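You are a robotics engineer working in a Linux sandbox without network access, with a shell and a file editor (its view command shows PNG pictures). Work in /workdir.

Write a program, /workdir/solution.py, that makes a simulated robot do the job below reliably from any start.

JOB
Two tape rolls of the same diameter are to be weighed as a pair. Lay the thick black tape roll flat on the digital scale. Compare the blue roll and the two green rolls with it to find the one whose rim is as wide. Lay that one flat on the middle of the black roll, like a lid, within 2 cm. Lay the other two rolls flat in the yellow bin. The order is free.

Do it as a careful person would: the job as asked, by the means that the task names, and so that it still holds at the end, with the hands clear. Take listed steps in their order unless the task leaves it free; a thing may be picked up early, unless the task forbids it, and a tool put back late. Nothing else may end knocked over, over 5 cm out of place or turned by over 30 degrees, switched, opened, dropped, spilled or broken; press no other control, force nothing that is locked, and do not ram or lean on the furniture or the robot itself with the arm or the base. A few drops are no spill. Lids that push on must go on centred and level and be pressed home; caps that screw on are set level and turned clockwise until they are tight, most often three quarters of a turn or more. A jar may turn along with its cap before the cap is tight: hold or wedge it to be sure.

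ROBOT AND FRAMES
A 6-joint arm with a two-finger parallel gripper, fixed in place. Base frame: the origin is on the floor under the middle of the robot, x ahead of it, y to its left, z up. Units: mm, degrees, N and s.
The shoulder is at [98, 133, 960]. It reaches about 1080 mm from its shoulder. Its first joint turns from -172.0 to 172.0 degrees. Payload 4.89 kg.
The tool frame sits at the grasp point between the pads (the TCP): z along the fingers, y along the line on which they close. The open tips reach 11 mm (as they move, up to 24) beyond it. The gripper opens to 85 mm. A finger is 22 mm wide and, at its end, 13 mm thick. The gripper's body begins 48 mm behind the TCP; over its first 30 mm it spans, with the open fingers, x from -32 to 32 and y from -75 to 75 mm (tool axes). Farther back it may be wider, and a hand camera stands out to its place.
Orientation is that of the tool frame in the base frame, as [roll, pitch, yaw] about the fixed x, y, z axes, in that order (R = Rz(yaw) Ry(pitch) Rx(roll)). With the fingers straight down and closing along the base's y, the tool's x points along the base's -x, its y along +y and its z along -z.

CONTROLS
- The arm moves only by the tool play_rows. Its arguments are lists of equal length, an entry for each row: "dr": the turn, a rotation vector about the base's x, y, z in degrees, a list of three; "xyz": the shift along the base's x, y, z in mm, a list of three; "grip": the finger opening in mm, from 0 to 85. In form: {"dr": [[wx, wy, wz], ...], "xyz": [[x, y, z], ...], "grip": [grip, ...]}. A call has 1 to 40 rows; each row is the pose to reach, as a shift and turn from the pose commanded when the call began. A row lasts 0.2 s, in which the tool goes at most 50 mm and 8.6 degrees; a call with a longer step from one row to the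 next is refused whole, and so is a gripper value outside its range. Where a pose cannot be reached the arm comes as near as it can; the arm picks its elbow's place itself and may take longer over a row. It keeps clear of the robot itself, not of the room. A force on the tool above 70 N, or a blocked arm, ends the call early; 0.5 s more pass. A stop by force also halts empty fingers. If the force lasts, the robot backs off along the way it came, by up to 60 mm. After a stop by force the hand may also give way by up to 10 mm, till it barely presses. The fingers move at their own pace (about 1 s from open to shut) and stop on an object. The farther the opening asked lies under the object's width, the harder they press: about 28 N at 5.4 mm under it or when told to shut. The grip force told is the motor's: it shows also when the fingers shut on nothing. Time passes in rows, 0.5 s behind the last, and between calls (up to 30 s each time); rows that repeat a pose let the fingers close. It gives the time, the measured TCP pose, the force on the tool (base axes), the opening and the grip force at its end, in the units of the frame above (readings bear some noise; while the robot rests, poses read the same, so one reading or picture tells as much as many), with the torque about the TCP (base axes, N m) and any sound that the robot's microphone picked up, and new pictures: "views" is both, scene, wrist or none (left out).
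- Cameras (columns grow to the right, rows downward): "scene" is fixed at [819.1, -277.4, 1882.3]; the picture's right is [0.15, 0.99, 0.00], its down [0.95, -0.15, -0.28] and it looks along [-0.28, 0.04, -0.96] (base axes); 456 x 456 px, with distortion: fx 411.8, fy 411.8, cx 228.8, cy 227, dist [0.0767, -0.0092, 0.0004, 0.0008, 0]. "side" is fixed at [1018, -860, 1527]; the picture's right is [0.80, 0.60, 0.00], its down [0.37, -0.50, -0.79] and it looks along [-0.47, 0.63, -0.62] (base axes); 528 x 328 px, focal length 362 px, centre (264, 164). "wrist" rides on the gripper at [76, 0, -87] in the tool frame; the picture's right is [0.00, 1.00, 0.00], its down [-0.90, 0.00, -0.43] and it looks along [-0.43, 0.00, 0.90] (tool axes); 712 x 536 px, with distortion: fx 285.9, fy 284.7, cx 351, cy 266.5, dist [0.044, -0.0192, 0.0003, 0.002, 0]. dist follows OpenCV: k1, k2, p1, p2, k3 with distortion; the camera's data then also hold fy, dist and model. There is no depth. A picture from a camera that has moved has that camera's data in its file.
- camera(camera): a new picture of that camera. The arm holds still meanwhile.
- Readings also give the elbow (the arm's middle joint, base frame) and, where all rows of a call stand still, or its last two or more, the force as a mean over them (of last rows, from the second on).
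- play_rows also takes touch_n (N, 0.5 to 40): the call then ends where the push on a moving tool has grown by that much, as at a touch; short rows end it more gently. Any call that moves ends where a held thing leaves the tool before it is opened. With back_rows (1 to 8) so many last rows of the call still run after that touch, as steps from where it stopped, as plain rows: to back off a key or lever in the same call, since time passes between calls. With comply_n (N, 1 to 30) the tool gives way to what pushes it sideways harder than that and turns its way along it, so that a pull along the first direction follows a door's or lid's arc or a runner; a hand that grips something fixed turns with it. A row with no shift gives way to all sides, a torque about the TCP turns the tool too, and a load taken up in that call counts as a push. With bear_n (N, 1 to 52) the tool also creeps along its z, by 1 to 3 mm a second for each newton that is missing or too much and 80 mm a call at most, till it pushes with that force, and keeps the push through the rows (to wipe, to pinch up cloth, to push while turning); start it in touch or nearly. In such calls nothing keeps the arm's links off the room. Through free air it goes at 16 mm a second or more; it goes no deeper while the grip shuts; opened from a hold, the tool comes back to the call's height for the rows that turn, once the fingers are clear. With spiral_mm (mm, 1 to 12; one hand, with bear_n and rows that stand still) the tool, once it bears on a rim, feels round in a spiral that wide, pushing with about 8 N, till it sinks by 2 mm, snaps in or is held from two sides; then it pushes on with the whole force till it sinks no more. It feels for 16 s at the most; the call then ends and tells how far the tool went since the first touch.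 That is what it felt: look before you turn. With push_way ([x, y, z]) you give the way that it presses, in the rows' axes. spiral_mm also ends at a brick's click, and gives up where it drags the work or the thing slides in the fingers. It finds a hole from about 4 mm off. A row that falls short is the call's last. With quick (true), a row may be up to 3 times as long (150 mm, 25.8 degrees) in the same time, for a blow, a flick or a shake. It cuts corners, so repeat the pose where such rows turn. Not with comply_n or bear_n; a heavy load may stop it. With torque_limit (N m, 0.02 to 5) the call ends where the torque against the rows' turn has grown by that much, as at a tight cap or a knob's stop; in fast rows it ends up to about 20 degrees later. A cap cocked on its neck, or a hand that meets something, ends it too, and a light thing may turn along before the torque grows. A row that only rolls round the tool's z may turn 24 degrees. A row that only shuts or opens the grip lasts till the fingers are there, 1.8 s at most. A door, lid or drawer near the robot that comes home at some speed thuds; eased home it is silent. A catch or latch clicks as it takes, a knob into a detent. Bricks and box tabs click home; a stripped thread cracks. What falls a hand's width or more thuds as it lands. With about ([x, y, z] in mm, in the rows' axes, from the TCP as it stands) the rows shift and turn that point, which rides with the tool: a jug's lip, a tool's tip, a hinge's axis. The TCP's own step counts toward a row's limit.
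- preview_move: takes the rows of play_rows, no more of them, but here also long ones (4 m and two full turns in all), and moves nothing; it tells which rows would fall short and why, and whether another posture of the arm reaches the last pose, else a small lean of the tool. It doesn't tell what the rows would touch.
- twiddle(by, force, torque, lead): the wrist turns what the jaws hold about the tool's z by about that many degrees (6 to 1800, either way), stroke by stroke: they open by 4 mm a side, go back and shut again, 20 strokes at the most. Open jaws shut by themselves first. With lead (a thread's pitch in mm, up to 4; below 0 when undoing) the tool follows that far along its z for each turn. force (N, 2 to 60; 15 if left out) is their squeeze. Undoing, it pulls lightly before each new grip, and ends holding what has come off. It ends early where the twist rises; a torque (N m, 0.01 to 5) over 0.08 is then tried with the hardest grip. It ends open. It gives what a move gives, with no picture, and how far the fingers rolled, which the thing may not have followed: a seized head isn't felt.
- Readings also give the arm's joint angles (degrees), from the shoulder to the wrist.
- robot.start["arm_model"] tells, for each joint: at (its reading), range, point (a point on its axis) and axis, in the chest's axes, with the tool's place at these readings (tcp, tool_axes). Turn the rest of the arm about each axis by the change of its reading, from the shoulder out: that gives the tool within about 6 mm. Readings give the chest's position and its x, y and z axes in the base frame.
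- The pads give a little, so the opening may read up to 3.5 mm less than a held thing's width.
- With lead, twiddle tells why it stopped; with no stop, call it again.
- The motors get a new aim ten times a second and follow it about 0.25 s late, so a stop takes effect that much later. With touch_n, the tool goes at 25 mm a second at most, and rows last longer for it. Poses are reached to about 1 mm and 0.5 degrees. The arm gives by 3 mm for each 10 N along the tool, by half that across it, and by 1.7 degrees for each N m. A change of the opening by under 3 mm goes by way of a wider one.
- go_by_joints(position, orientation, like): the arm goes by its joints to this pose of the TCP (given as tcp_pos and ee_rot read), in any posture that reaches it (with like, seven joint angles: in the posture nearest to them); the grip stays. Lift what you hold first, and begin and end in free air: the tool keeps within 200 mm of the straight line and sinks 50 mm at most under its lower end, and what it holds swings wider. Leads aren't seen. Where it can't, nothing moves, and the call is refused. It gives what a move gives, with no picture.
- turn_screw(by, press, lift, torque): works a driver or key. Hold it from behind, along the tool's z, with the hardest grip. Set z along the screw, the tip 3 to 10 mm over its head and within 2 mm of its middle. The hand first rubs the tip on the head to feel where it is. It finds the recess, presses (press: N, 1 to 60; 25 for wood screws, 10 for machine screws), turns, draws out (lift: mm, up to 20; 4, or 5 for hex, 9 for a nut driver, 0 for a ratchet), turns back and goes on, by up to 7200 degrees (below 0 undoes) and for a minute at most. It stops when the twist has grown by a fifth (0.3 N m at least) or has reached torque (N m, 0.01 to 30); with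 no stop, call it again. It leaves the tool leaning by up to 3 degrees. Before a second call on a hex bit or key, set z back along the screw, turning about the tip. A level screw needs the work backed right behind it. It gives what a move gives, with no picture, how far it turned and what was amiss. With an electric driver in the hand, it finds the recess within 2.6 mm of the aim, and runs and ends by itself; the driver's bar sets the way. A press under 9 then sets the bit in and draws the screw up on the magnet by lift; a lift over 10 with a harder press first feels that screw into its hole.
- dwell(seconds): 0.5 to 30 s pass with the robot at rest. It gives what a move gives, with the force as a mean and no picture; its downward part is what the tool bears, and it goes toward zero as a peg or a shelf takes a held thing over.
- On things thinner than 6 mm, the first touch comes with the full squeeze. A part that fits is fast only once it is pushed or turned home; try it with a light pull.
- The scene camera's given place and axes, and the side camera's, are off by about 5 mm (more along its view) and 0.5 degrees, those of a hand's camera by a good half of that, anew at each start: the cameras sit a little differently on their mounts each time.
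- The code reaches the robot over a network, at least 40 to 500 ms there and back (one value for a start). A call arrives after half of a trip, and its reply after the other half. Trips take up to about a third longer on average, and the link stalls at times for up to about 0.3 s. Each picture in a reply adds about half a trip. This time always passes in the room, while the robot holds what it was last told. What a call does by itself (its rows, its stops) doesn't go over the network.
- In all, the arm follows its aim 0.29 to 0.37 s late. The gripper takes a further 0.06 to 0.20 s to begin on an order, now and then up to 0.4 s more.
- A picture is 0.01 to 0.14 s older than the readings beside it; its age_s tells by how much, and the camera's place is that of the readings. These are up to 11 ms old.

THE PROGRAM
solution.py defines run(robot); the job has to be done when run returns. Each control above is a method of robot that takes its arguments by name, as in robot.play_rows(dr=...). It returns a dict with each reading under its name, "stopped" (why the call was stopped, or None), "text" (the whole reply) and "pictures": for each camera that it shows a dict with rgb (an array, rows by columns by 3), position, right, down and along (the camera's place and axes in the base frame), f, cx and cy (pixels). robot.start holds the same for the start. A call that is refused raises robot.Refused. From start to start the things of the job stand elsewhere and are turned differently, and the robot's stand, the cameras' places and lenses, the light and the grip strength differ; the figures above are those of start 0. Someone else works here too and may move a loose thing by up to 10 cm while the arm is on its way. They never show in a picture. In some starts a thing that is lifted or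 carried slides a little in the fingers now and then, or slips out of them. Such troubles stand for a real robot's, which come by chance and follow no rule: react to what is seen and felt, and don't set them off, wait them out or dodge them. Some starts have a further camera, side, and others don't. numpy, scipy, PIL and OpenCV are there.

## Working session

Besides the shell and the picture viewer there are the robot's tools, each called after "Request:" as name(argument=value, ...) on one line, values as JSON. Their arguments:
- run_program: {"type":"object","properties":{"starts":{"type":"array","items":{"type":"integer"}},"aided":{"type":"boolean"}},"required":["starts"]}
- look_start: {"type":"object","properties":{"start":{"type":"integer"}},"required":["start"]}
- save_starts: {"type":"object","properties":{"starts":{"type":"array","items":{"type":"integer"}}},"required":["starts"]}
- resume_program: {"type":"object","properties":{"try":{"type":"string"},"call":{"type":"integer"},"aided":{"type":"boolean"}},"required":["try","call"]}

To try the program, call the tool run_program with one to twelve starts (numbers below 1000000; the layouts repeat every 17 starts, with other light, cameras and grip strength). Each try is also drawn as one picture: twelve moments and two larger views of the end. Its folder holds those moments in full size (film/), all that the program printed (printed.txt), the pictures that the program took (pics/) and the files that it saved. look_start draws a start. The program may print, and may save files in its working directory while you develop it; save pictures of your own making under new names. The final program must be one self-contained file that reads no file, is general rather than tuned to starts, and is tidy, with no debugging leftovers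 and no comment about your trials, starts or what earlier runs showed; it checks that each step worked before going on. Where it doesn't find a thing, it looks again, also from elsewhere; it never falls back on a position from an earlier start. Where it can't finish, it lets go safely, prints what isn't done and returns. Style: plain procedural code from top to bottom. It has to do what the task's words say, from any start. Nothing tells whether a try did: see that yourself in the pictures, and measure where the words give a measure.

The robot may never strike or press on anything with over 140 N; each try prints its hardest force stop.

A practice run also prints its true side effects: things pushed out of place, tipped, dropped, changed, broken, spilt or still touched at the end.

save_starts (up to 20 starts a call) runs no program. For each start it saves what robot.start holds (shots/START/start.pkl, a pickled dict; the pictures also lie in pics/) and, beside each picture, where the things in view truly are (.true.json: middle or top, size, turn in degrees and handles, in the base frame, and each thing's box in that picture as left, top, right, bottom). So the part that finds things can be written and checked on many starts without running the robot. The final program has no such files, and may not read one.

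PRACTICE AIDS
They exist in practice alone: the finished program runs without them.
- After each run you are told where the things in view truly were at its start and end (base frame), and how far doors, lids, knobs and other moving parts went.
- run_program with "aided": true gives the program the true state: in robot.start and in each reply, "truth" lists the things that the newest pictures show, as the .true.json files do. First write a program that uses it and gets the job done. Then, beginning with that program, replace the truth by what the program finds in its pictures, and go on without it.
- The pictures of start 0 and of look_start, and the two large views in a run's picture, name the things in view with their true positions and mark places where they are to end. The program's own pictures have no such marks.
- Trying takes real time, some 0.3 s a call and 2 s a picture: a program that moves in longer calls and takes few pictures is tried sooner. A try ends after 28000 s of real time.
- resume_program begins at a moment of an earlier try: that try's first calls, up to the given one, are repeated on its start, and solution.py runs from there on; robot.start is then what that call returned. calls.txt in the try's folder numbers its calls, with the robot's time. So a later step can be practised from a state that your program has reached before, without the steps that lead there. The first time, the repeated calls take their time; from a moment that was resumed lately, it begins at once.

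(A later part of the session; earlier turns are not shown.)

Request:
run_program(starts=[700,701,702,703,704,705,706,707,708,709,710,711])

```text
start 700: the program ran to its end; ended at 311 s after 121 calls; force stops 0; side effects: none; picture: runs/028_start700/film.png
truly, at the start (base frame, mm): duct tape middle [461.0, -294.0, 874.0], turned -167.0 degrees; digital scale pan top [381.0, -479.0, 868.0], turned -135.0 degrees; masking tape middle [745.0, -119.0, 862.0], turned -103.0 degrees; insulating tape middle [655.0, -560.0, 859.0], turned 175.0 degrees; done bin top [565.0, -688.0, 854.0], turned -131.0 degrees; insulating tape middle [745.0, -292.0, 859.0], turned 41.0 degrees; digital scale tare button middle [268.0, -445.0, 869.0], slid to -0.0 (shut 0.0, open 2.0); digital scale middle [368.0, -467.0, 859.0], turned -135.0 degrees
truly, at the end (base frame, mm): duct tape middle [381.0, -479.0, 892.0], turned -164.0 degrees; digital scale pan top [381.0, -479.0, 868.0], turned -135.0 degrees; masking tape middle [380.0, -480.0, 928.0], turned -104.0 degrees; insulating tape middle [568.0, -728.0, 863.0], turned 169.0 degrees; done bin top [565.0, -688.0, 854.0], turned -131.0 degrees; insulating tape middle [564.0, -652.0, 863.0], turned -137.0 degrees
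truly, parts that move: digital scale tare button slides from 0 (shut) to 2 (open) mm: -0 at the start, -0 to -0 on the way, -0 at the end; printer lid turns from 0 (shut) to 88 (open) degrees: -0 at the start, -0 to -0 on the way, -0 at the end; PRINT key slides from 0 (shut) to 3 (open) mm: -0 at the start, -0 to -0 on the way, -0 at the end; printer's switch turns from 0 (shut) to 90 (open) degrees: 0 at the start, 0 to 0 on the way, 0 at the end; heater's switch turns from 0 (shut) to 90 (open) degrees: 0 at the start, 0 to 0 on the way, 0 at the end
Rims: black 116 mm, blue 112 mm, green 62 mm, green 62 mm
Done.

start 701: the program ran to its end; ended at 444 s after 181 calls; force stops 0; side effects: none; picture: runs/028_start701/film.png
truly, at the start (base frame, mm): duct tape middle [566.0, -104.0, 874.0], turned 162.0 degrees; digital scale pan top [416.0, -373.0, 868.0], turned -135.0 degrees; masking tape middle [797.0, 43.0, 862.0], turned 81.0 degrees; insulating tape middle [603.0, -400.0, 859.0], turned 147.0 degrees; done bin top [573.0, -587.0, 854.0], turned 45.0 degrees; insulating tape middle [726.0, -226.0, 859.0], turned 149.0 degrees; digital scale middle [403.0, -360.0, 859.0], turned -135.0 degrees; digital scale tare button middle [303.0, -339.0, 869.0], slid to -0.0 (shut 0.0, open 2.0); pre-inked stamp middle [757.0, -290.0, 889.0], turned -135.0 degrees; date stamp middle [796.0, -385.0, 891.0], turned -135.0 degrees; finished parts bin middle [573.0, -587.0, 905.0], turned 45.0 degrees
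truly, at the end (base frame, mm): duct tape middle [415.0, -374.0, 892.0], turned 165.0 degrees; digital scale pan top [416.0, -373.0, 868.0], turned -135.0 degrees; masking tape middle [415.0, -374.0, 928.0], turned 91.0 degrees; insulating tape middle [611.0, -586.0, 863.0], turned -22.0 degrees; done bin top [573.0, -587.0, 854.0], turned 45.0 degrees; insulating tape middle [535.0, -586.0, 863.0], turned 83.0 degrees
truly, parts that move: digital scale tare button slides from 0 (shut) to 2 (open) mm: -0 at the start, -0 to -0 on the way, -0 at the end; PRINT key slides from 0 (shut) to 3 (open) mm: -0 at the start, -0 to -0 on the way, -0 at the end; printer lid turns from 0 (shut) to 88 (open) degrees: -0 at the start, -0 to -0 on the way, -0 at the end; printer's switch turns from 0 (shut) to 90 (open) degrees: 0 at the start, 0 to 0 on the way, 0 at the end
Rims: black 115 mm, blue 112 mm, green 62 mm, green 62 mm
Setback: the blue roll slipped out of the fingers.
Setback: the blue roll does not show where it was.
Setback: the blue roll slipped out of the fingers.
Done.

start 702: the program ran to its end; ended at 394 s after 142 calls; force stops 0; side effects: none; picture: runs/028_start702/film.png
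truly, at the start (base frame, mm): duct tape middle [556.0, -262.0, 874.0], turned 35.0 degrees; digital scale pan top [416.0, -444.0, 868.0], turned -135.0 degrees; masking tape middle [701.0, -148.0, 862.0], turned 41.0 degrees; insulating tape middle [597.0, -417.0, 859.0], turned 52.0 degrees; done bin top [573.0, -681.0, 854.0], turned 31.0 degrees; insulating tape middle [878.0, -279.0, 859.0], turned -134.0 degrees
truly, at the end (base frame, mm): duct tape middle [415.0, -444.0, 892.0], turned 35.0 degrees; digital scale pan top [416.0, -444.0, 868.0], turned -135.0 degrees; masking tape middle [415.0, -445.0, 928.0], turned 35.0 degrees; insulating tape middle [610.0, -687.0, 863.0], turned -127.0 degrees; done bin top [573.0, -681.0, 854.0], turned 31.0 degrees; insulating tape middle [538.0, -675.0, 863.0], turned 44.0 degrees
truly, parts that move: printer lid turns from 0 (shut) to 88 (open) degrees: -0 at the start, -0 to -0 on the way, -0 at the end; digital scale tare button slides from 0 (shut) to 2 (open) mm: -0 at the start, -0 to -0 on the way, -0 at the end; PRINT key slides from 0 (shut) to 3 (open) mm: -0 at the start, -0 to -0 on the way, -0 at the end; printer's switch turns from 0 (shut) to 90 (open) degrees: 0 at the start, 0 to 0 on the way, 0 at the end; heater's switch turns from 0 (shut) to 90 (open) degrees: 0 at the start, 0 to 0 on the way, 0 at the end
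Rims: black 113 mm, blue 111 mm, green 61 mm, green 61 mm
Setback: the blue roll slipped out of the fingers.
Done.

start 703: the program ran to its end; ended at 323 s after 122 calls; force stops 0; side effects: none; picture: runs/028_start703/film.png
truly, at the start (base frame, mm): duct tape middle [519.0, -287.0, 874.0], turned 86.0 degrees; digital scale pan top [416.0, -444.0, 868.0], turned -135.0 degrees; masking tape middle [770.0, -3.0, 862.0], turned 80.0 degrees; insulating tape middle [641.0, -410.0, 859.0], turned -127.0 degrees; done bin top [565.0, -577.0, 854.0], turned -41.0 degrees; insulating tape middle [731.0, -221.0, 859.0], turned 107.0 degrees
truly, at the end (base frame, mm): duct tape middle [415.0, -444.0, 892.0], turned 86.0 degrees; digital scale pan top [416.0, -444.0, 868.0], turned -135.0 degrees; masking tape middle [414.0, -445.0, 928.0], turned 68.0 degrees; insulating tape middle [562.0, -539.0, 863.0], turned 167.0 degrees; done bin top [565.0, -577.0, 854.0], turned -41.0 degrees; insulating tape middle [571.0, -613.0, 863.0], turned -172.0 degrees
truly, parts that move: digital scale tare button slides from 0 (shut) to 2 (open) mm: -0 at the start, -0 to -0 on the way, -0 at the end; PRINT key slides from 0 (shut) to 3 (open) mm: -0 at the start, -0 to -0 on the way, -0 at the end; printer's switch turns from 0 (shut) to 90 (open) degrees: 0 at the start, 0 to 0 on the way, 0 at the end; printer lid turns from 0 (shut) to 88 (open) degrees: -0 at the start, -0 to -0 on the way, -0 at the end
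Rims: black 114 mm, blue 111 mm, green 62 mm, green 61 mm
Done.

start 704: the program ran to its end; ended at 429 s after 142 calls; force stops 0; side effects: none; picture: runs/028_start704/film.png
truly, at the start (base frame, mm): duct tape middle [516.0, -205.0, 874.0], turned 43.0 degrees; digital scale pan top [381.0, -409.0, 868.0], turned -135.0 degrees; masking tape middle [667.0, -10.0, 862.0], turned 100.0 degrees; insulating tape middle [675.0, -198.0, 859.0], turned 77.0 degrees; done bin top [572.0, -599.0, 854.0], turned -142.0 degrees; insulating tape middle [866.0, -292.0, 859.0], turned 141.0 degrees
truly, at the end (base frame, mm): duct tape middle [380.0, -409.0, 892.0], turned 43.0 degrees; digital scale pan top [381.0, -409.0, 868.0], turned -135.0 degrees; masking tape middle [379.0, -410.0, 928.0], turned 84.0 degrees; insulating tape middle [535.0, -594.0, 863.0], turned -68.0 degrees; done bin top [572.0, -599.0, 854.0], turned -142.0 degrees; insulating tape middle [609.0, -602.0, 863.0], turned -124.0 degrees
truly, parts that move: digital scale tare button slides from 0 (shut) to 2 (open) mm: -0 at the start, -0 to -0 on the way, -0 at the end; PRINT key slides from 0 (shut) to 3 (open) mm: -0 at the start, -0 to -0 on the way, -0 at the end; printer's switch turns from 0 (shut) to 90 (open) degrees: 0 at the start, 0 to 0 on the way, 0 at the end; printer lid turns from 0 (shut) to 88 (open) degrees: -0 at the start, -0 to -0 on the way, -0 at the end; heater's switch turns from 0 (shut) to 90 (open) degrees: 0 at the start, 0 to 0 on the way, 0 at the end
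Rims: black 114 mm, blue 111 mm, green 61 mm, green 61 mm
Setback: the blue roll has slid in the fingers.
Done.

start 705: the program ran to its end; ended at 372 s after 134 calls; force stops 0; side effects: none; picture: runs/028_start705/film.png
truly, at the start (base frame, mm): duct tape middle [427.0, -195.0, 874.0], turned -52.0 degrees; digital scale pan top [345.0, -373.0, 868.0], turned -135.0 degrees; masking tape middle [640.0, -33.0, 862.0], turned -74.0 degrees; insulating tape middle [625.0, -417.0, 859.0], turned 58.0 degrees; done bin top [475.0, -573.0, 854.0], turned 55.0 degrees; insulating tape middle [742.0, -126.0, 859.0], turned 65.0 degrees; digital scale tare button middle [233.0, -339.0, 869.0], slid to -0.0 (shut 0.0, open 2.0); digital scale middle [332.0, -360.0, 859.0], turned -135.0 degrees
truly, at the end (base frame, mm): duct tape middle [347.0, -373.0, 892.0], turned -52.0 degrees; digital scale pan top [345.0, -373.0, 868.0], turned -135.0 degrees; masking tape middle [346.0, -375.0, 928.0], turned -85.0 degrees; insulating tape middle [439.0, -578.0, 863.0], turned -158.0 degrees; done bin top [475.0, -573.0, 854.0], turned 55.0 degrees; insulating tape middle [513.0, -566.0, 863.0], turned -110.0 degrees
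truly, parts that move: digital scale tare button slides from 0 (shut) to 2 (open) mm: -0 at the start, -0 to -0 on the way, -0 at the end; printer lid turns from 0 (shut) to 88 (open) degrees: -0 at the start, -0 to -0 on the way, -0 at the end; printer's switch turns from 0 (shut) to 90 (open) degrees: 0 at the start, 0 to 0 on the way, 0 at the end; PRINT key slides from 0 (shut) to 3 (open) mm: -0 at the start, -0 to -0 on the way, -0 at the end; heater's switch turns from 0 (shut) to 90 (open) degrees: 0 at the start, 0 to 0 on the way, 0 at the end
Rims: black 115 mm, blue 113 mm, green 62 mm, green 62 mm
Setback: the black roll does not show where it was.
Done.

start 706: the program ran to its end; ended at 322 s after 122 calls; force stops 0; side effects: none; picture: runs/028_start706/film.png
truly, at the start (base frame, mm): duct tape middle [520.0, -173.0, 874.0], turned 55.0 degrees; digital scale pan top [345.0, -373.0, 868.0], turned -135.0 degrees; masking tape middle [740.0, -28.0, 862.0], turned 94.0 degrees; insulating tape middle [613.0, -467.0, 859.0], turned 54.0 degrees; done bin top [514.0, -606.0, 854.0], turned -124.0 degrees; insulating tape middle [796.0, -428.0, 859.0], turned -118.0 degrees; pre-inked stamp middle [686.0, -290.0, 889.0], turned -135.0 degrees; digital scale middle [332.0, -360.0, 859.0], turned -135.0 degrees; date stamp middle [725.0, -385.0, 891.0], turned -135.0 degrees; digital scale tare button middle [233.0, -339.0, 869.0], slid to -0.0 (shut 0.0, open 2.0)
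truly, at the end (base frame, mm): duct tape middle [346.0, -373.0, 892.0], turned 55.0 degrees; digital scale pan top [345.0, -373.0, 868.0], turned -135.0 degrees; masking tape middle [344.0, -374.0, 928.0], turned 94.0 degrees; insulating tape middle [550.0, -596.0, 863.0], turned -110.0 degrees; done bin top [514.0, -606.0, 854.0], turned -124.0 degrees; insulating tape middle [477.0, -614.0, 863.0], turned 18.0 degrees
truly, parts that move: digital scale tare button slides from 0 (shut) to 2 (open) mm: -0 at the start, -0 to -0 on the way, -0 at the end; printer lid turns from 0 (shut) to 88 (open) degrees: -0 at the start, -0 to -0 on the way, -0 at the end; PRINT key slides from 0 (shut) to 3 (open) mm: -0 at the start, -0 to -0 on the way, -0 at the end; heater's switch turns from 0 (shut) to 90 (open) degrees: 0 at the start, 0 to 0 on the way, 0 at the end; printer's switch turns from 0 (shut) to 90 (open) degrees: 0 at the start, 0 to 0 on the way, 0 at the end
Rims: black 114 mm, blue 110 mm, green 62 mm, green 61 mm
Done.

start 707: the program ran to its end; ended at 353 s after 134 calls; force stops 0; side effects: none; picture: runs/028_start707/film.png
truly, at the start (base frame, mm): duct tape middle [578.0, -217.0, 874.0], turned 34.0 degrees; digital scale pan top [381.0, -338.0, 868.0], turned -135.0 degrees; masking tape middle [725.0, 25.0, 862.0], turned -110.0 degrees; insulating tape middle [676.0, -418.0, 859.0], turned -173.0 degrees; done bin top [538.0, -551.0, 854.0], turned 45.0 degrees; insulating tape middle [874.0, -191.0, 859.0], turned -151.0 degrees
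truly, at the end (base frame, mm): duct tape middle [381.0, -337.0, 892.0], turned 35.0 degrees; digital scale pan top [381.0, -338.0, 868.0], turned -135.0 degrees; masking tape middle [380.0, -339.0, 928.0], turned -108.0 degrees; insulating tape middle [502.0, -550.0, 863.0], turned -8.0 degrees; done bin top [538.0, -551.0, 854.0], turned 45.0 degrees; insulating tape middle [576.0, -551.0, 863.0], turned -10.0 degrees
truly, parts that move: printer lid turns from 0 (shut) to 88 (open) degrees: -0 at the start, -0 to -0 on the way, -0 at the end; heater's switch turns from 0 (shut) to 90 (open) degrees: 0 at the start, 0 to 0 on the way, 0 at the end; digital scale tare button slides from 0 (shut) to 2 (open) mm: -0 at the start, -0 to -0 on the way, -0 at the end; PRINT key slides from 0 (shut) to 3 (open) mm: -0 at the start, -0 to -0 on the way, -0 at the end; printer's switch turns from 0 (shut) to 90 (open) degrees: 0 at the start, 0 to 0 on the way, 0 at the end
Rims: black 114 mm, blue 111 mm, green 61 mm, green 61 mm
Setback: the black roll does not show where it was.
Done.

start 708: the program ran to its end; ended at 387 s after 145 calls; force stops 0; side effects: none; picture: runs/028_start708/film.png
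truly, at the start (base frame, mm): duct tape middle [509.0, -226.0, 874.0], turned 142.0 degrees; digital scale pan top [416.0, -444.0, 868.0], turned -135.0 degrees; masking tape middle [810.0, 11.0, 862.0], turned 1.0 degrees; insulating tape middle [869.0, -481.0, 859.0], turned -37.0 degrees; done bin top [542.0, -599.0, 854.0], turned 136.0 degrees; insulating tape middle [797.0, -275.0, 859.0], turned -142.0 degrees; digital scale middle [403.0, -431.0, 859.0], turned -135.0 degrees; digital scale tare button middle [304.0, -409.0, 869.0], slid to -0.0 (shut 0.0, open 2.0); finished parts bin middle [542.0, -599.0, 905.0], turned 136.0 degrees
truly, at the end (base frame, mm): duct tape middle [416.0, -444.0, 892.0], turned 141.0 degrees; digital scale pan top [416.0, -444.0, 868.0], turned -135.0 degrees; masking tape middle [414.0, -443.0, 928.0], turned -11.0 degrees; insulating tape middle [577.0, -601.0, 863.0], turned -51.0 degrees; done bin top [542.0, -599.0, 854.0], turned 136.0 degrees; insulating tape middle [502.0, -600.0, 863.0], turned -36.0 degrees
truly, parts that move: digital scale tare button slides from 0 (shut) to 2 (open) mm: -0 at the start, -0 to -0 on the way, -0 at the end; printer lid turns from 0 (shut) to 88 (open) degrees: -0 at the start, -0 to -0 on the way, -0 at the end; PRINT key slides from 0 (shut) to 3 (open) mm: -0 at the start, -0 to -0 on the way, -0 at the end; heater's switch turns from 0 (shut) to 90 (open) degrees: 0 at the start, 0 to 0 on the way, 0 at the end; printer's switch turns from 0 (shut) to 90 (open) degrees: 0 at the start, 0 to 0 on the way, 0 at the end
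Rims: black 114 mm, blue 111 mm, green 62 mm, green 61 mm
Setback: the black roll does not show where it was.
Done.

start 709: the program ran to its end; ended at 322 s after 122 calls; force stops 0; side effects: none; picture: runs/028_start709/film.png
truly, at the start (base frame, mm): duct tape middle [515.0, -177.0, 874.0], turned 47.0 degrees; digital scale pan top [381.0, -409.0, 868.0], turned -135.0 degrees; masking tape middle [787.0, -30.0, 862.0], turned -45.0 degrees; insulating tape middle [582.0, -288.0, 859.0], turned -77.0 degrees; done bin top [543.0, -652.0, 854.0], turned 51.0 degrees; insulating tape middle [698.0, -164.0, 859.0], turned -180.0 degrees; digital scale middle [368.0, -396.0, 859.0], turned -135.0 degrees; digital scale tare button middle [268.0, -374.0, 869.0], slid to -0.0 (shut 0.0, open 2.0); pre-inked stamp middle [721.0, -325.0, 889.0], turned -135.0 degrees
truly, at the end (base frame, mm): duct tape middle [380.0, -408.0, 892.0], turned 47.0 degrees; digital scale pan top [381.0, -409.0, 868.0], turned -135.0 degrees; masking tape middle [380.0, -409.0, 928.0], turned -45.0 degrees; insulating tape middle [579.0, -645.0, 863.0], turned 144.0 degrees; done bin top [543.0, -652.0, 854.0], turned 51.0 degrees; insulating tape middle [505.0, -656.0, 863.0], turned 2.0 degrees
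truly, parts that move: digital scale tare button slides from 0 (shut) to 2 (open) mm: -0 at the start, -0 to -0 on the way, -0 at the end; PRINT key slides from 0 (shut) to 3 (open) mm: -0 at the start, -0 to -0 on the way, -0 at the end; printer's switch turns from 0 (shut) to 90 (open) degrees: 0 at the start, 0 to 0 on the way, 0 at the end; printer lid turns from 0 (shut) to 88 (open) degrees: -0 at the start, -0 to -0 on the way, -0 at the end
Rims: black 114 mm, blue 111 mm, green 62 mm, green 61 mm
Done.

start 710: the program ran to its end; ended at 362 s after 126 calls; force stops 0; side effects: none; picture: runs/028_start710/film.png
truly, at the start (base frame, mm): duct tape middle [567.0, -194.0, 874.0], turned 69.0 degrees; digital scale pan top [451.0, -409.0, 868.0], turned -135.0 degrees; masking tape middle [764.0, -31.0, 862.0], turned -127.0 degrees; insulating tape middle [733.0, -211.0, 859.0], turned 142.0 degrees; done bin top [594.0, -623.0, 854.0], turned 40.0 degrees; insulating tape middle [868.0, -100.0, 859.0], turned 144.0 degrees; digital scale tare button middle [339.0, -374.0, 869.0], slid to -0.0 (shut 0.0, open 2.0); digital scale middle [439.0, -396.0, 859.0], turned -135.0 degrees
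truly, at the end (base frame, mm): duct tape middle [452.0, -407.0, 892.0], turned 71.0 degrees; digital scale pan top [451.0, -409.0, 868.0], turned -135.0 degrees; masking tape middle [451.0, -407.0, 928.0], turned -127.0 degrees; insulating tape middle [632.0, -627.0, 863.0], turned -47.0 degrees; done bin top [594.0, -623.0, 854.0], turned 40.0 degrees; insulating tape middle [558.0, -620.0, 863.0], turned -21.0 degrees
truly, parts that move: digital scale tare button slides from 0 (shut) to 2 (open) mm: -0 at the start, -0 to -0 on the way, -0 at the end; PRINT key slides from 0 (shut) to 3 (open) mm: -0 at the start, -0 to -0 on the way, -0 at the end; printer's switch turns from 0 (shut) to 90 (open) degrees: 0 at the start, 0 to 0 on the way, 0 at the end; printer lid turns from 0 (shut) to 88 (open) degrees: -0 at the start, -0 to -0 on the way, -0 at the end
Rims: black 113 mm, blue 110 mm, green 61 mm, green 61 mm
Done.

start 711: the program ran to its end; ended at 328 s after 122 calls; force stops 0; side effects: none; picture: runs/028_start711/film.png
truly, at the start (base frame, mm): duct tape middle [499.0, -259.0, 874.0], turned -113.0 degrees; digital scale pan top [381.0, -409.0, 868.0], turned -135.0 degrees; masking tape middle [777.0, 26.0, 862.0], turned -37.0 degrees; insulating tape middle [601.0, -369.0, 859.0], turned 15.0 degrees; done bin top [538.0, -671.0, 854.0], turned 44.0 degrees; insulating tape middle [861.0, -263.0, 859.0], turned -89.0 degrees; digital scale tare button middle [268.0, -374.0, 869.0], slid to -0.0 (shut 0.0, open 2.0); digital scale middle [368.0, -396.0, 859.0], turned -135.0 degrees
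truly, at the end (base frame, mm): duct tape middle [382.0, -408.0, 892.0], turned -115.0 degrees; digital scale pan top [381.0, -409.0, 868.0], turned -135.0 degrees; masking tape middle [380.0, -409.0, 928.0], turned -38.0 degrees; insulating tape middle [502.0, -669.0, 863.0], turned -171.0 degrees; done bin top [538.0, -671.0, 854.0], turned 44.0 degrees; insulating tape middle [577.0, -672.0, 863.0], turned 58.0 degrees
truly, parts that move: digital scale tare button slides from 0 (shut) to 2 (open) mm: -0 at the start, -0 to -0 on the way, -0 at the end; printer lid turns from 0 (shut) to 88 (open) degrees: -0 at the start, -0 to -0 on the way, -0 at the end; heater's switch turns from 0 (shut) to 90 (open) degrees: 0 at the start, 0 to 0 on the way, 0 at the end; PRINT key slides from 0 (shut) to 3 (open) mm: -0 at the start, -0 to -0 on the way, -0 at the end; printer's switch turns from 0 (shut) to 90 (open) degrees: 0 at the start, 0 to 0 on the way, 0 at the end
Rims: black 114 mm, blue 112 mm, green 62 mm, green 62 mm
Done.
```

View /workdir/runs/028_start701/film.png

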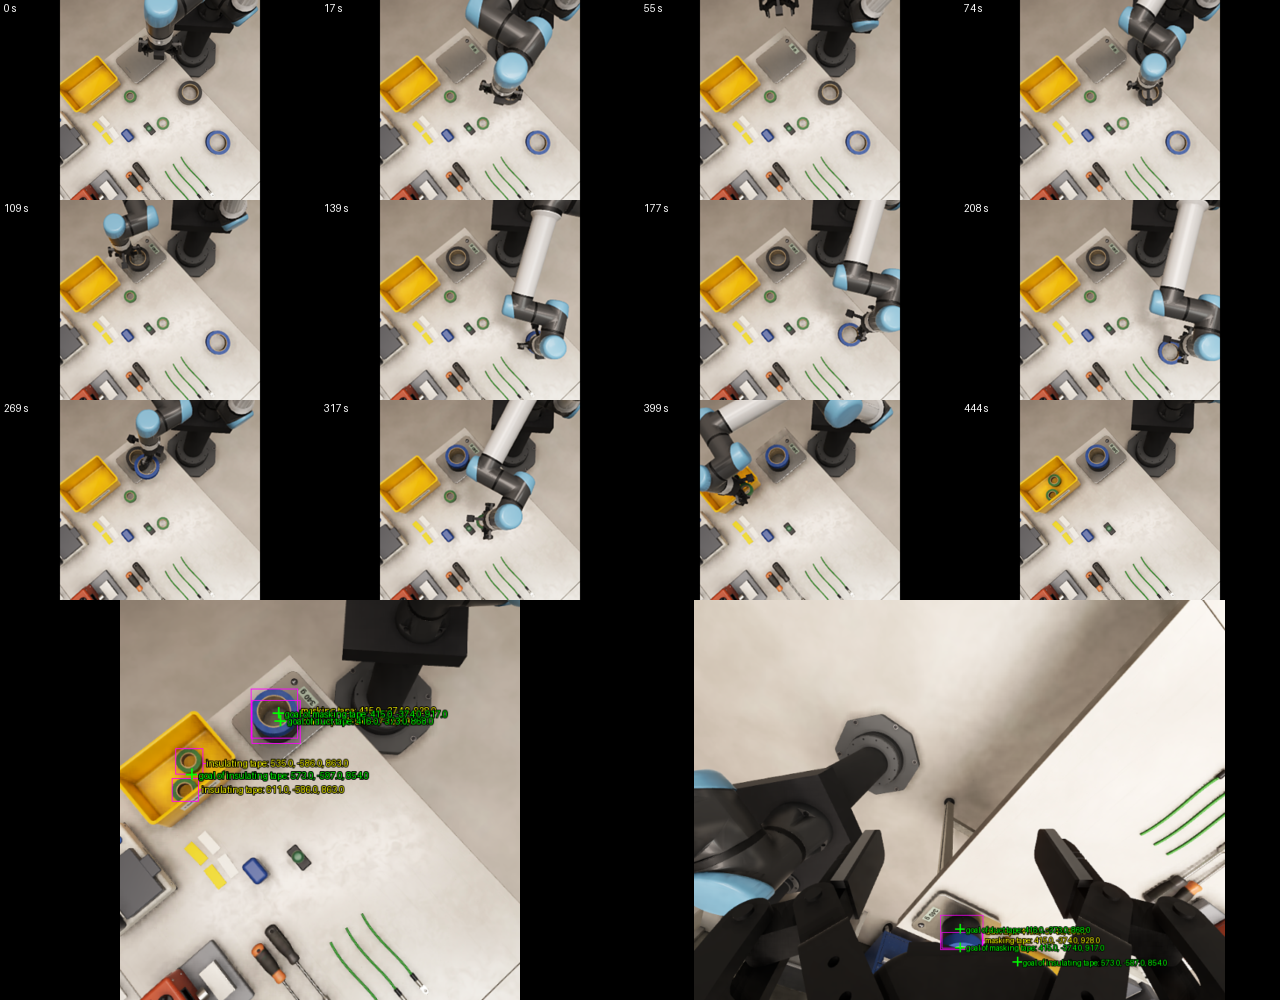

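```bash
cd /workdir; ls runs/028_start701 runs/028_start701/film; grep -n "left the tool\|thud\|sound" -r runs/028_start70[12]/calls.txt | head; head -c 600 runs/028_start701/calls.txt
```

```text
runs/028_start701:
calls.txt
film
film.png
pics
printed.txt
solution.py

runs/028_start701/film:
00_0s.png
01_17s.png
02_55s.png
03_74s.png
04_109s.png
05_139s.png
06_177s.png
07_208s.png
08_269s.png
09_317s.png
10_399s.png
11_444s.png
1 4.5 s play_rows
2 4.6 s camera
3 11.0 s play_rows
4 11.1 s camera
5 16.9 s play_rows
6 17.0 s camera
7 22.1 s play_rows
8 22.2 s camera
9 28.0 s play_rows
10 28.1 s camera
11 31.9 s play_rows
12 32.0 s camera
13 41.3 s play_rows
14 41.5 s camera
15 43.4 s play_rows
16 43.5 s camera
17 55.1 s play_rows
18 55.2 s camera
19 57.3 s play_rows
20 57.4 s camera
21 62.9 s play_rows
22 63.0 s camera
23 65.6 s play_rows
24 65.7 s camera
25 68.4 s play_rows
26 68.5 s camera
27 73.6 s play_rows
28 77.0 s play_rows
29 77.1 s camera
30 81.0 s play_rows
31 83.0 s play_rows
32 85.6 s play_rows
33 85.7 s cam
```

Request:
run_program(starts=[712,713,714,715,716,717,718,719,720,721,722,723])

```text
start 712: the program ran to its end; ended at 548 s after 185 calls; force stops 0; side effects: none; picture: runs/029_start712/film.png
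truly, at the start (base frame, mm): duct tape middle [521.0, -327.0, 874.0], turned -2.0 degrees; digital scale pan top [345.0, -444.0, 868.0], turned -135.0 degrees; masking tape middle [659.0, -220.0, 862.0], turned -77.0 degrees; insulating tape middle [612.0, -484.0, 859.0], turned 146.0 degrees; done bin top [484.0, -594.0, 854.0], turned -47.0 degrees; insulating tape middle [759.0, -300.0, 859.0], turned 137.0 degrees; pre-inked stamp middle [686.0, -360.0, 889.0], turned -135.0 degrees; digital scale middle [333.0, -431.0, 859.0], turned -135.0 degrees; date stamp middle [725.0, -456.0, 891.0], turned -135.0 degrees
truly, at the end (base frame, mm): duct tape middle [345.0, -445.0, 892.0], turned -1.0 degrees; digital scale pan top [345.0, -444.0, 868.0], turned -135.0 degrees; masking tape middle [344.0, -444.0, 928.0], turned -160.0 degrees; insulating tape middle [483.0, -633.0, 863.0], turned -121.0 degrees; done bin top [484.0, -594.0, 854.0], turned -47.0 degrees; insulating tape middle [483.0, -558.0, 863.0], turned 11.0 degrees
truly, parts that move: printer lid turns from 0 (shut) to 88 (open) degrees: -0 at the start, -0 to -0 on the way, -0 at the end; PRINT key slides from 0 (shut) to 3 (open) mm: -0 at the start, -0 to -0 on the way, -0 at the end; digital scale tare button slides from 0 (shut) to 2 (open) mm: -0 at the start, -0 to -0 on the way, -0 at the end; printer's switch turns from 0 (shut) to 90 (open) degrees: 0 at the start, 0 to 0 on the way, 0 at the end
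Rims: black 114 mm, blue 111 mm, green 61 mm, green 61 mm
Setback: the blue roll has slid in the fingers.
Setback: the blue roll has slid in the fingers.
Setback: the blue roll has slid in the fingers.
Done.

start 713: the program ran to its end; ended at 342 s after 123 calls; force stops 0; side effects: none; picture: runs/029_start713/film.png
truly, at the start (base frame, mm): duct tape middle [631.0, -304.0, 874.0], turned 56.0 degrees; digital scale pan top [416.0, -444.0, 868.0], turned -135.0 degrees; masking tape middle [681.0, -112.0, 862.0], turned 106.0 degrees; insulating tape middle [684.0, -528.0, 859.0], turned 65.0 degrees; done bin top [573.0, -657.0, 854.0], turned 45.0 degrees; insulating tape middle [819.0, -217.0, 859.0], turned 41.0 degrees; digital scale middle [403.0, -431.0, 859.0], turned -135.0 degrees; digital scale tare button middle [304.0, -409.0, 869.0], slid to -0.0 (shut 0.0, open 2.0); pre-inked stamp middle [757.0, -360.0, 889.0], turned -135.0 degrees; date stamp middle [796.0, -456.0, 891.0], turned -135.0 degrees; finished parts bin middle [573.0, -657.0, 905.0], turned 45.0 degrees
truly, at the end (base frame, mm): duct tape middle [416.0, -443.0, 892.0], turned 56.0 degrees; digital scale pan top [416.0, -444.0, 868.0], turned -135.0 degrees; masking tape middle [416.0, -445.0, 928.0], turned 106.0 degrees; insulating tape middle [569.0, -694.0, 863.0], turned 30.0 degrees; done bin top [573.0, -657.0, 854.0], turned 45.0 degrees; insulating tape middle [572.0, -621.0, 863.0], turned 180.0 degrees
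truly, parts that move: digital scale tare button slides from 0 (shut) to 2 (open) mm: -0 at the start, -0 to -0 on the way, -0 at the end; printer lid turns from 0 (shut) to 88 (open) degrees: -0 at the start, -0 to -0 on the way, -0 at the end; PRINT key slides from 0 (shut) to 3 (open) mm: -0 at the start, -0 to -0 on the way, -0 at the end; printer's switch turns from 0 (shut) to 90 (open) degrees: 0 at the start, 0 to 0 on the way, 0 at the end; heater's switch turns from 0 (shut) to 90 (open) degrees: 0 at the start, 0 to 0 on the way, 0 at the end
Rims: black 114 mm, blue 111 mm, green 62 mm, green 62 mm
Done.

start 714: the program ran to its end; ended at 320 s after 125 calls; force stops 0; side effects: none; picture: runs/029_start714/film.png
truly, at the start (base frame, mm): duct tape middle [508.0, -224.0, 874.0], turned 28.0 degrees; digital scale pan top [416.0, -373.0, 868.0], turned -135.0 degrees; masking tape middle [680.0, 24.0, 862.0], turned -33.0 degrees; insulating tape middle [805.0, -208.0, 859.0], turned -162.0 degrees; done bin top [591.0, -527.0, 854.0], turned 45.0 degrees; insulating tape middle [865.0, -427.0, 859.0], turned -127.0 degrees
truly, at the end (base frame, mm): duct tape middle [416.0, -373.0, 892.0], turned 26.0 degrees; digital scale pan top [416.0, -373.0, 868.0], turned -135.0 degrees; masking tape middle [414.0, -374.0, 928.0], turned -59.0 degrees; insulating tape middle [552.0, -529.0, 863.0], turned 163.0 degrees; done bin top [591.0, -527.0, 854.0], turned 45.0 degrees; insulating tape middle [628.0, -524.0, 863.0], turned -22.0 degrees
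truly, parts that move: printer lid turns from 0 (shut) to 88 (open) degrees: -0 at the start, -0 to -0 on the way, -0 at the end; digital scale tare button slides from 0 (shut) to 2 (open) mm: -0 at the start, -0 to -0 on the way, -0 at the end; PRINT key slides from 0 (shut) to 3 (open) mm: -0 at the start, -0 to -0 on the way, -0 at the end; printer's switch turns from 0 (shut) to 90 (open) degrees: 0 at the start, 0 to 0 on the way, 0 at the end; heater's switch turns from 0 (shut) to 90 (open) degrees: 0 at the start, 0 to 0 on the way, 0 at the end
Rims: black 114 mm, blue 111 mm, green 62 mm, green 61 mm
Done.

start 715: the program ran to its end; ended at 361 s after 122 calls; force stops 0; side effects: none; picture: runs/029_start715/film.png
truly, at the start (base frame, mm): duct tape middle [625.0, -205.0, 874.0], turned -134.0 degrees; digital scale pan top [345.0, -444.0, 868.0], turned -135.0 degrees; masking tape middle [732.0, -50.0, 862.0], turned -55.0 degrees; insulating tape middle [743.0, -290.0, 859.0], turned 82.0 degrees; done bin top [482.0, -655.0, 854.0], turned -153.0 degrees; insulating tape middle [821.0, -528.0, 859.0], turned -101.0 degrees; digital scale middle [333.0, -431.0, 859.0], turned -135.0 degrees; digital scale tare button middle [233.0, -409.0, 869.0], slid to -0.0 (shut 0.0, open 2.0); pre-inked stamp middle [686.0, -360.0, 889.0], turned -135.0 degrees; date stamp middle [725.0, -456.0, 891.0], turned -135.0 degrees; finished parts bin middle [482.0, -655.0, 905.0], turned -153.0 degrees
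truly, at the end (base frame, mm): duct tape middle [347.0, -443.0, 892.0], turned -135.0 degrees; digital scale pan top [345.0, -444.0, 868.0], turned -135.0 degrees; masking tape middle [346.0, -444.0, 928.0], turned -71.0 degrees; insulating tape middle [519.0, -663.0, 863.0], turned -131.0 degrees; done bin top [482.0, -655.0, 854.0], turned -153.0 degrees; insulating tape middle [447.0, -647.0, 863.0], turned 111.0 degrees
truly, parts that move: digital scale tare button slides from 0 (shut) to 2 (open) mm: -0 at the start, -0 to -0 on the way, -0 at the end; heater's switch turns from 0 (shut) to 90 (open) degrees: 0 at the start, 0 to 0 on the way, 0 at the end; printer lid turns from 0 (shut) to 88 (open) degrees: -0 at the start, -0 to -0 on the way, -0 at the end; PRINT key slides from 0 (shut) to 3 (open) mm: -0 at the start, -0 to -0 on the way, -0 at the end; printer's switch turns from 0 (shut) to 90 (open) degrees: 0 at the start, 0 to 0 on the way, 0 at the end
Rims: black 114 mm, blue 111 mm, green 61 mm, green 61 mm
Done.

start 716: the program ran to its end; ended at 324 s after 133 calls; force stops 0; side effects: none; picture: runs/029_start716/film.png
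truly, at the start (base frame, mm): duct tape middle [481.0, -305.0, 874.0], turned 61.0 degrees; digital scale pan top [310.0, -409.0, 868.0], turned -135.0 degrees; masking tape middle [506.0, -74.0, 862.0], turned 153.0 degrees; insulating tape middle [587.0, -508.0, 859.0], turned 129.0 degrees; done bin top [467.0, -622.0, 854.0], turned 45.0 degrees; insulating tape middle [695.0, -170.0, 859.0], turned 33.0 degrees
truly, at the end (base frame, mm): duct tape middle [310.0, -407.0, 892.0], turned 64.0 degrees; digital scale pan top [310.0, -409.0, 868.0], turned -135.0 degrees; masking tape middle [310.0, -408.0, 928.0], turned 153.0 degrees; insulating tape middle [428.0, -619.0, 863.0], turned 125.0 degrees; done bin top [467.0, -622.0, 854.0], turned 45.0 degrees; insulating tape middle [503.0, -625.0, 863.0], turned -152.0 degrees
truly, parts that move: digital scale tare button slides from 0 (shut) to 2 (open) mm: -0 at the start, -0 to -0 on the way, -0 at the end; printer lid turns from 0 (shut) to 88 (open) degrees: -0 at the start, -0 to -0 on the way, -0 at the end; PRINT key slides from 0 (shut) to 3 (open) mm: -0 at the start, -0 to -0 on the way, -0 at the end; printer's switch turns from 0 (shut) to 90 (open) degrees: 0 at the start, 0 to 0 on the way, 0 at the end; heater's switch turns from 0 (shut) to 90 (open) degrees: 0 at the start, 0 to 0 on the way, 0 at the end
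Rims: black 115 mm, blue 112 mm, green 62 mm, green 62 mm
Setback: the black roll does not show where it was.
Done.

start 717: the program ran to its end; ended at 309 s after 121 calls; force stops 0; side effects: none; picture: runs/029_start717/film.png
truly, at the start (base frame, mm): duct tape middle [461.0, -294.0, 874.0], turned -167.0 degrees; digital scale pan top [381.0, -479.0, 868.0], turned -135.0 degrees; masking tape middle [745.0, -119.0, 862.0], turned -103.0 degrees; insulating tape middle [655.0, -560.0, 859.0], turned 175.0 degrees; done bin top [565.0, -688.0, 854.0], turned -131.0 degrees; insulating tape middle [745.0, -292.0, 859.0], turned 41.0 degrees; digital scale middle [368.0, -467.0, 859.0], turned -135.0 degrees; digital scale tare button middle [268.0, -445.0, 869.0], slid to -0.0 (shut 0.0, open 2.0); pre-inked stamp middle [721.0, -396.0, 889.0], turned -135.0 degrees
truly, at the end (base frame, mm): duct tape middle [380.0, -480.0, 892.0], turned -167.0 degrees; digital scale pan top [381.0, -479.0, 868.0], turned -135.0 degrees; masking tape middle [379.0, -481.0, 928.0], turned -104.0 degrees; insulating tape middle [565.0, -652.0, 863.0], turned -26.0 degrees; done bin top [565.0, -688.0, 854.0], turned -131.0 degrees; insulating tape middle [568.0, -727.0, 863.0], turned 30.0 degrees
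truly, parts that move: digital scale tare button slides from 0 (shut) to 2 (open) mm: -0 at the start, -0 to -0 on the way, -0 at the end; printer lid turns from 0 (shut) to 88 (open) degrees: -0 at the start, -0 to -0 on the way, -0 at the end; PRINT key slides from 0 (shut) to 3 (open) mm: -0 at the start, -0 to -0 on the way, -0 at the end; printer's switch turns from 0 (shut) to 90 (open) degrees: 0 at the start, 0 to 0 on the way, 0 at the end; heater's switch turns from 0 (shut) to 90 (open) degrees: 0 at the start, 0 to 0 on the way, 0 at the end
Rims: black 115 mm, blue 111 mm, green 61 mm, green 61 mm
Done.

start 718: the program ran to its end; ended at 348 s after 134 calls; force stops 0; side effects: none; picture: runs/029_start718/film.png
truly, at the start (base frame, mm): duct tape middle [566.0, -104.0, 874.0], turned 162.0 degrees; digital scale pan top [416.0, -373.0, 868.0], turned -135.0 degrees; masking tape middle [797.0, 43.0, 862.0], turned 81.0 degrees; insulating tape middle [603.0, -400.0, 859.0], turned 147.0 degrees; done bin top [573.0, -587.0, 854.0], turned 45.0 degrees; insulating tape middle [726.0, -226.0, 859.0], turned 149.0 degrees; digital scale middle [403.0, -360.0, 859.0], turned -135.0 degrees; digital scale tare button middle [303.0, -339.0, 869.0], slid to -0.0 (shut 0.0, open 2.0)
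truly, at the end (base frame, mm): duct tape middle [418.0, -373.0, 892.0], turned 169.0 degrees; digital scale pan top [416.0, -373.0, 868.0], turned -135.0 degrees; masking tape middle [418.0, -373.0, 928.0], turned 80.0 degrees; insulating tape middle [573.0, -548.0, 863.0], turned -15.0 degrees; done bin top [573.0, -587.0, 854.0], turned 45.0 degrees; insulating tape middle [572.0, -625.0, 863.0], turned 104.0 degrees
truly, parts that move: digital scale tare button slides from 0 (shut) to 2 (open) mm: -0 at the start, -0 to -0 on the way, -0 at the end; PRINT key slides from 0 (shut) to 3 (open) mm: -0 at the start, -0 to -0 on the way, -0 at the end; printer's switch turns from 0 (shut) to 90 (open) degrees: 0 at the start, 0 to 0 on the way, 0 at the end; printer lid turns from 0 (shut) to 88 (open) degrees: -0 at the start, -0 to -0 on the way, -0 at the end
Rims: black 114 mm, blue 111 mm, green 61 mm, green 61 mm
Setback: the green roll slipped out of the fingers.
Done.

start 719: the program ran to its end; ended at 345 s after 134 calls; force stops 0; side effects: none; picture: runs/029_start719/film.png
truly, at the start (base frame, mm): duct tape middle [556.0, -261.0, 874.0], turned 35.0 degrees; digital scale pan top [416.0, -444.0, 868.0], turned -135.0 degrees; masking tape middle [702.0, -148.0, 862.0], turned 41.0 degrees; insulating tape middle [597.0, -417.0, 859.0], turned 52.0 degrees; done bin top [574.0, -681.0, 854.0], turned 31.0 degrees; insulating tape middle [878.0, -279.0, 859.0], turned -133.0 degrees; digital scale tare button middle [304.0, -409.0, 869.0], slid to -0.0 (shut 0.0, open 2.0); digital scale middle [403.0, -431.0, 859.0], turned -135.0 degrees
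truly, at the end (base frame, mm): duct tape middle [416.0, -445.0, 892.0], turned 33.0 degrees; digital scale pan top [416.0, -444.0, 868.0], turned -135.0 degrees; masking tape middle [416.0, -446.0, 928.0], turned 41.0 degrees; insulating tape middle [611.0, -690.0, 863.0], turned -118.0 degrees; done bin top [574.0, -681.0, 854.0], turned 31.0 degrees; insulating tape middle [538.0, -671.0, 863.0], turned 48.0 degrees
truly, parts that move: digital scale tare button slides from 0 (shut) to 2 (open) mm: -0 at the start, -0 to -0 on the way, -0 at the end; printer lid turns from 0 (shut) to 88 (open) degrees: -0 at the start, -0 to -0 on the way, -0 at the end; PRINT key slides from 0 (shut) to 3 (open) mm: -0 at the start, -0 to -0 on the way, -0 at the end; printer's switch turns from 0 (shut) to 90 (open) degrees: 0 at the start, 0 to 0 on the way, 0 at the end
Rims: black 115 mm, blue 112 mm, green 62 mm, green 62 mm
Setback: the black roll does not show where it was.
Done.

start 720: the program ran to its end; ended at 461 s after 156 calls; force stops 0; side effects: none; picture: runs/029_start720/film.png
truly, at the start (base frame, mm): duct tape middle [519.0, -287.0, 874.0], turned 86.0 degrees; digital scale pan top [416.0, -444.0, 868.0], turned -135.0 degrees; masking tape middle [770.0, -3.0, 862.0], turned 80.0 degrees; insulating tape middle [641.0, -410.0, 859.0], turned -127.0 degrees; done bin top [565.0, -577.0, 854.0], turned -41.0 degrees; insulating tape middle [731.0, -221.0, 859.0], turned 107.0 degrees; digital scale tare button middle [304.0, -409.0, 869.0], slid to -0.0 (shut 0.0, open 2.0); digital scale middle [403.0, -431.0, 859.0], turned -135.0 degrees; finished parts bin middle [565.0, -577.0, 905.0], turned -41.0 degrees
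truly, at the end (base frame, mm): duct tape middle [417.0, -444.0, 892.0], turned 84.0 degrees; digital scale pan top [416.0, -444.0, 868.0], turned -135.0 degrees; masking tape middle [416.0, -445.0, 928.0], turned 90.0 degrees; insulating tape middle [559.0, -541.0, 863.0], turned 113.0 degrees; done bin top [565.0, -577.0, 854.0], turned -41.0 degrees; insulating tape middle [568.0, -617.0, 863.0], turned 45.0 degrees
truly, parts that move: digital scale tare button slides from 0 (shut) to 2 (open) mm: -0 at the start, -0 to -0 on the way, -0 at the end; printer lid turns from 0 (shut) to 88 (open) degrees: -0 at the start, -0 to -0 on the way, -0 at the end; PRINT key slides from 0 (shut) to 3 (open) mm: -0 at the start, -0 to -0 on the way, -0 at the end; printer's switch turns from 0 (shut) to 90 (open) degrees: 0 at the start, 0 to 0 on the way, 0 at the end
Rims: black 115 mm, blue 112 mm, green 62 mm, green 62 mm
Setback: the blue roll slipped out of the fingers.
Setback: the green roll slipped out of the fingers.
Done.

start 721: the program ran to its end; ended at 384 s after 134 calls; force stops 0; side effects: none; picture: runs/029_start721/film.png
truly, at the start (base frame, mm): duct tape middle [516.0, -205.0, 874.0], turned 43.0 degrees; digital scale pan top [380.0, -409.0, 868.0], turned -135.0 degrees; masking tape middle [667.0, -11.0, 862.0], turned 100.0 degrees; insulating tape middle [675.0, -198.0, 859.0], turned 77.0 degrees; done bin top [572.0, -599.0, 854.0], turned -143.0 degrees; insulating tape middle [866.0, -292.0, 859.0], turned 141.0 degrees; pre-inked stamp middle [721.0, -325.0, 889.0], turned -135.0 degrees; digital scale middle [368.0, -396.0, 859.0], turned -135.0 degrees; date stamp middle [760.0, -421.0, 891.0],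 turned -135.0 degrees; digital scale tare button middle [268.0, -374.0, 869.0], slid to -0.0 (shut 0.0, open 2.0)
truly, at the end (base frame, mm): duct tape middle [380.0, -410.0, 892.0], turned 42.0 degrees; digital scale pan top [380.0, -409.0, 868.0], turned -135.0 degrees; masking tape middle [378.0, -411.0, 928.0], turned 99.0 degrees; insulating tape middle [536.0, -594.0, 863.0], turned -95.0 degrees; done bin top [572.0, -599.0, 854.0], turned -142.0 degrees; insulating tape middle [610.0, -603.0, 863.0], turned -134.0 degrees
truly, parts that move: digital scale tare button slides from 0 (shut) to 2 (open) mm: -0 at the start, -0 to -0 on the way, -0 at the end; PRINT key slides from 0 (shut) to 3 (open) mm: -0 at the start, -0 to -0 on the way, -0 at the end; printer's switch turns from 0 (shut) to 90 (open) degrees: 0 at the start, 0 to 0 on the way, 0 at the end; printer lid turns from 0 (shut) to 88 (open) degrees: -0 at the start, -0 to -0 on the way, -0 at the end; heater's switch turns from 0 (shut) to 90 (open) degrees: 0 at the start, 0 to 0 on the way, 0 at the end
Rims: black 114 mm, blue 111 mm, green 62 mm, green 62 mm
Setback: the green roll does not show where it was.
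Done.

start 722: the program ran to its end; ended at 369 s after 140 calls; force stops 0; side effects: none; picture: runs/029_start722/film.png
truly, at the start (base frame, mm): duct tape middle [427.0, -195.0, 874.0], turned -52.0 degrees; digital scale pan top [345.0, -373.0, 868.0], turned -135.0 degrees; masking tape middle [640.0, -33.0, 862.0], turned -74.0 degrees; insulating tape middle [625.0, -417.0, 859.0], turned 58.0 degrees; done bin top [475.0, -573.0, 854.0], turned 55.0 degrees; insulating tape middle [742.0, -126.0, 859.0], turned 65.0 degrees; pre-inked stamp middle [686.0, -290.0, 889.0], turned -135.0 degrees; digital scale middle [332.0, -360.0, 859.0], turned -135.0 degrees; date stamp middle [725.0, -385.0, 891.0], turned -135.0 degrees; digital scale tare button middle [233.0, -339.0, 869.0], slid to -0.0 (shut 0.0, open 2.0); finished parts bin middle [475.0, -573.0, 905.0], turned 55.0 degrees
truly, at the end (base frame, mm): duct tape middle [346.0, -373.0, 892.0], turned -48.0 degrees; digital scale pan top [345.0, -373.0, 868.0], turned -135.0 degrees; masking tape middle [344.0, -374.0, 928.0], turned -90.0 degrees; insulating tape middle [511.0, -564.0, 863.0], turned 49.0 degrees; done bin top [475.0, -573.0, 854.0], turned 55.0 degrees; insulating tape middle [436.0, -581.0, 863.0], turned 69.0 degrees
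truly, parts that move: digital scale tare button slides from 0 (shut) to 2 (open) mm: -0 at the start, -0 to -0 on the way, -0 at the end; printer lid turns from 0 (shut) to 88 (open) degrees: -0 at the start, -0 to -0 on the way, -0 at the end; PRINT key slides from 0 (shut) to 3 (open) mm: -0 at the start, -0 to -0 on the way, -0 at the end; printer's switch turns from 0 (shut) to 90 (open) degrees: 0 at the start, 0 to 0 on the way, 0 at the end
Rims: black 114 mm, blue 111 mm, green 61 mm, green 61 mm
Setback: the fingers did not get the green roll.
Done.

start 723: the program ran to its end; ended at 370 s after 146 calls; force stops 0; side effects: none; picture: runs/029_start723/film.png
truly, at the start (base frame, mm): duct tape middle [520.0, -173.0, 874.0], turned 55.0 degrees; digital scale pan top [345.0, -373.0, 868.0], turned -135.0 degrees; masking tape middle [740.0, -28.0, 862.0], turned 94.0 degrees; insulating tape middle [613.0, -467.0, 859.0], turned 54.0 degrees; done bin top [514.0, -606.0, 854.0], turned -124.0 degrees; insulating tape middle [796.0, -428.0, 859.0], turned -118.0 degrees; pre-inked stamp middle [686.0, -290.0, 889.0], turned -135.0 degrees; date stamp middle [725.0, -385.0, 891.0], turned -135.0 degrees; digital scale middle [332.0, -360.0, 859.0], turned -135.0 degrees
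truly, at the end (base frame, mm): duct tape middle [344.0, -372.0, 892.0], turned 51.0 degrees; digital scale pan top [345.0, -373.0, 868.0], turned -135.0 degrees; masking tape middle [343.0, -374.0, 928.0], turned 91.0 degrees; insulating tape middle [505.0, -572.0, 863.0], turned -79.0 degrees; done bin top [514.0, -606.0, 854.0], turned -124.0 degrees; insulating tape middle [521.0, -643.0, 863.0], turned 21.0 degrees
truly, parts that move: printer lid turns from 0 (shut) to 88 (open) degrees: -0 at the start, -0 to -0 on the way, -0 at the end; PRINT key slides from 0 (shut) to 3 (open) mm: -0 at the start, -0 to -0 on the way, -0 at the end; heater's switch turns from 0 (shut) to 90 (open) degrees: 0 at the start, 0 to 0 on the way, 0 at the end; digital scale tare button slides from 0 (shut) to 2 (open) mm: -0 at the start, -0 to -0 on the way, -0 at the end; printer's switch turns from 0 (shut) to 90 (open) degrees: 0 at the start, 0 to 0 on the way, 0 at the end
Rims: black 114 mm, blue 111 mm, green 62 mm, green 61 mm
Setback: the green roll slipped out of the fingers.
Setback: the green roll slipped out of the fingers.
Done.
```

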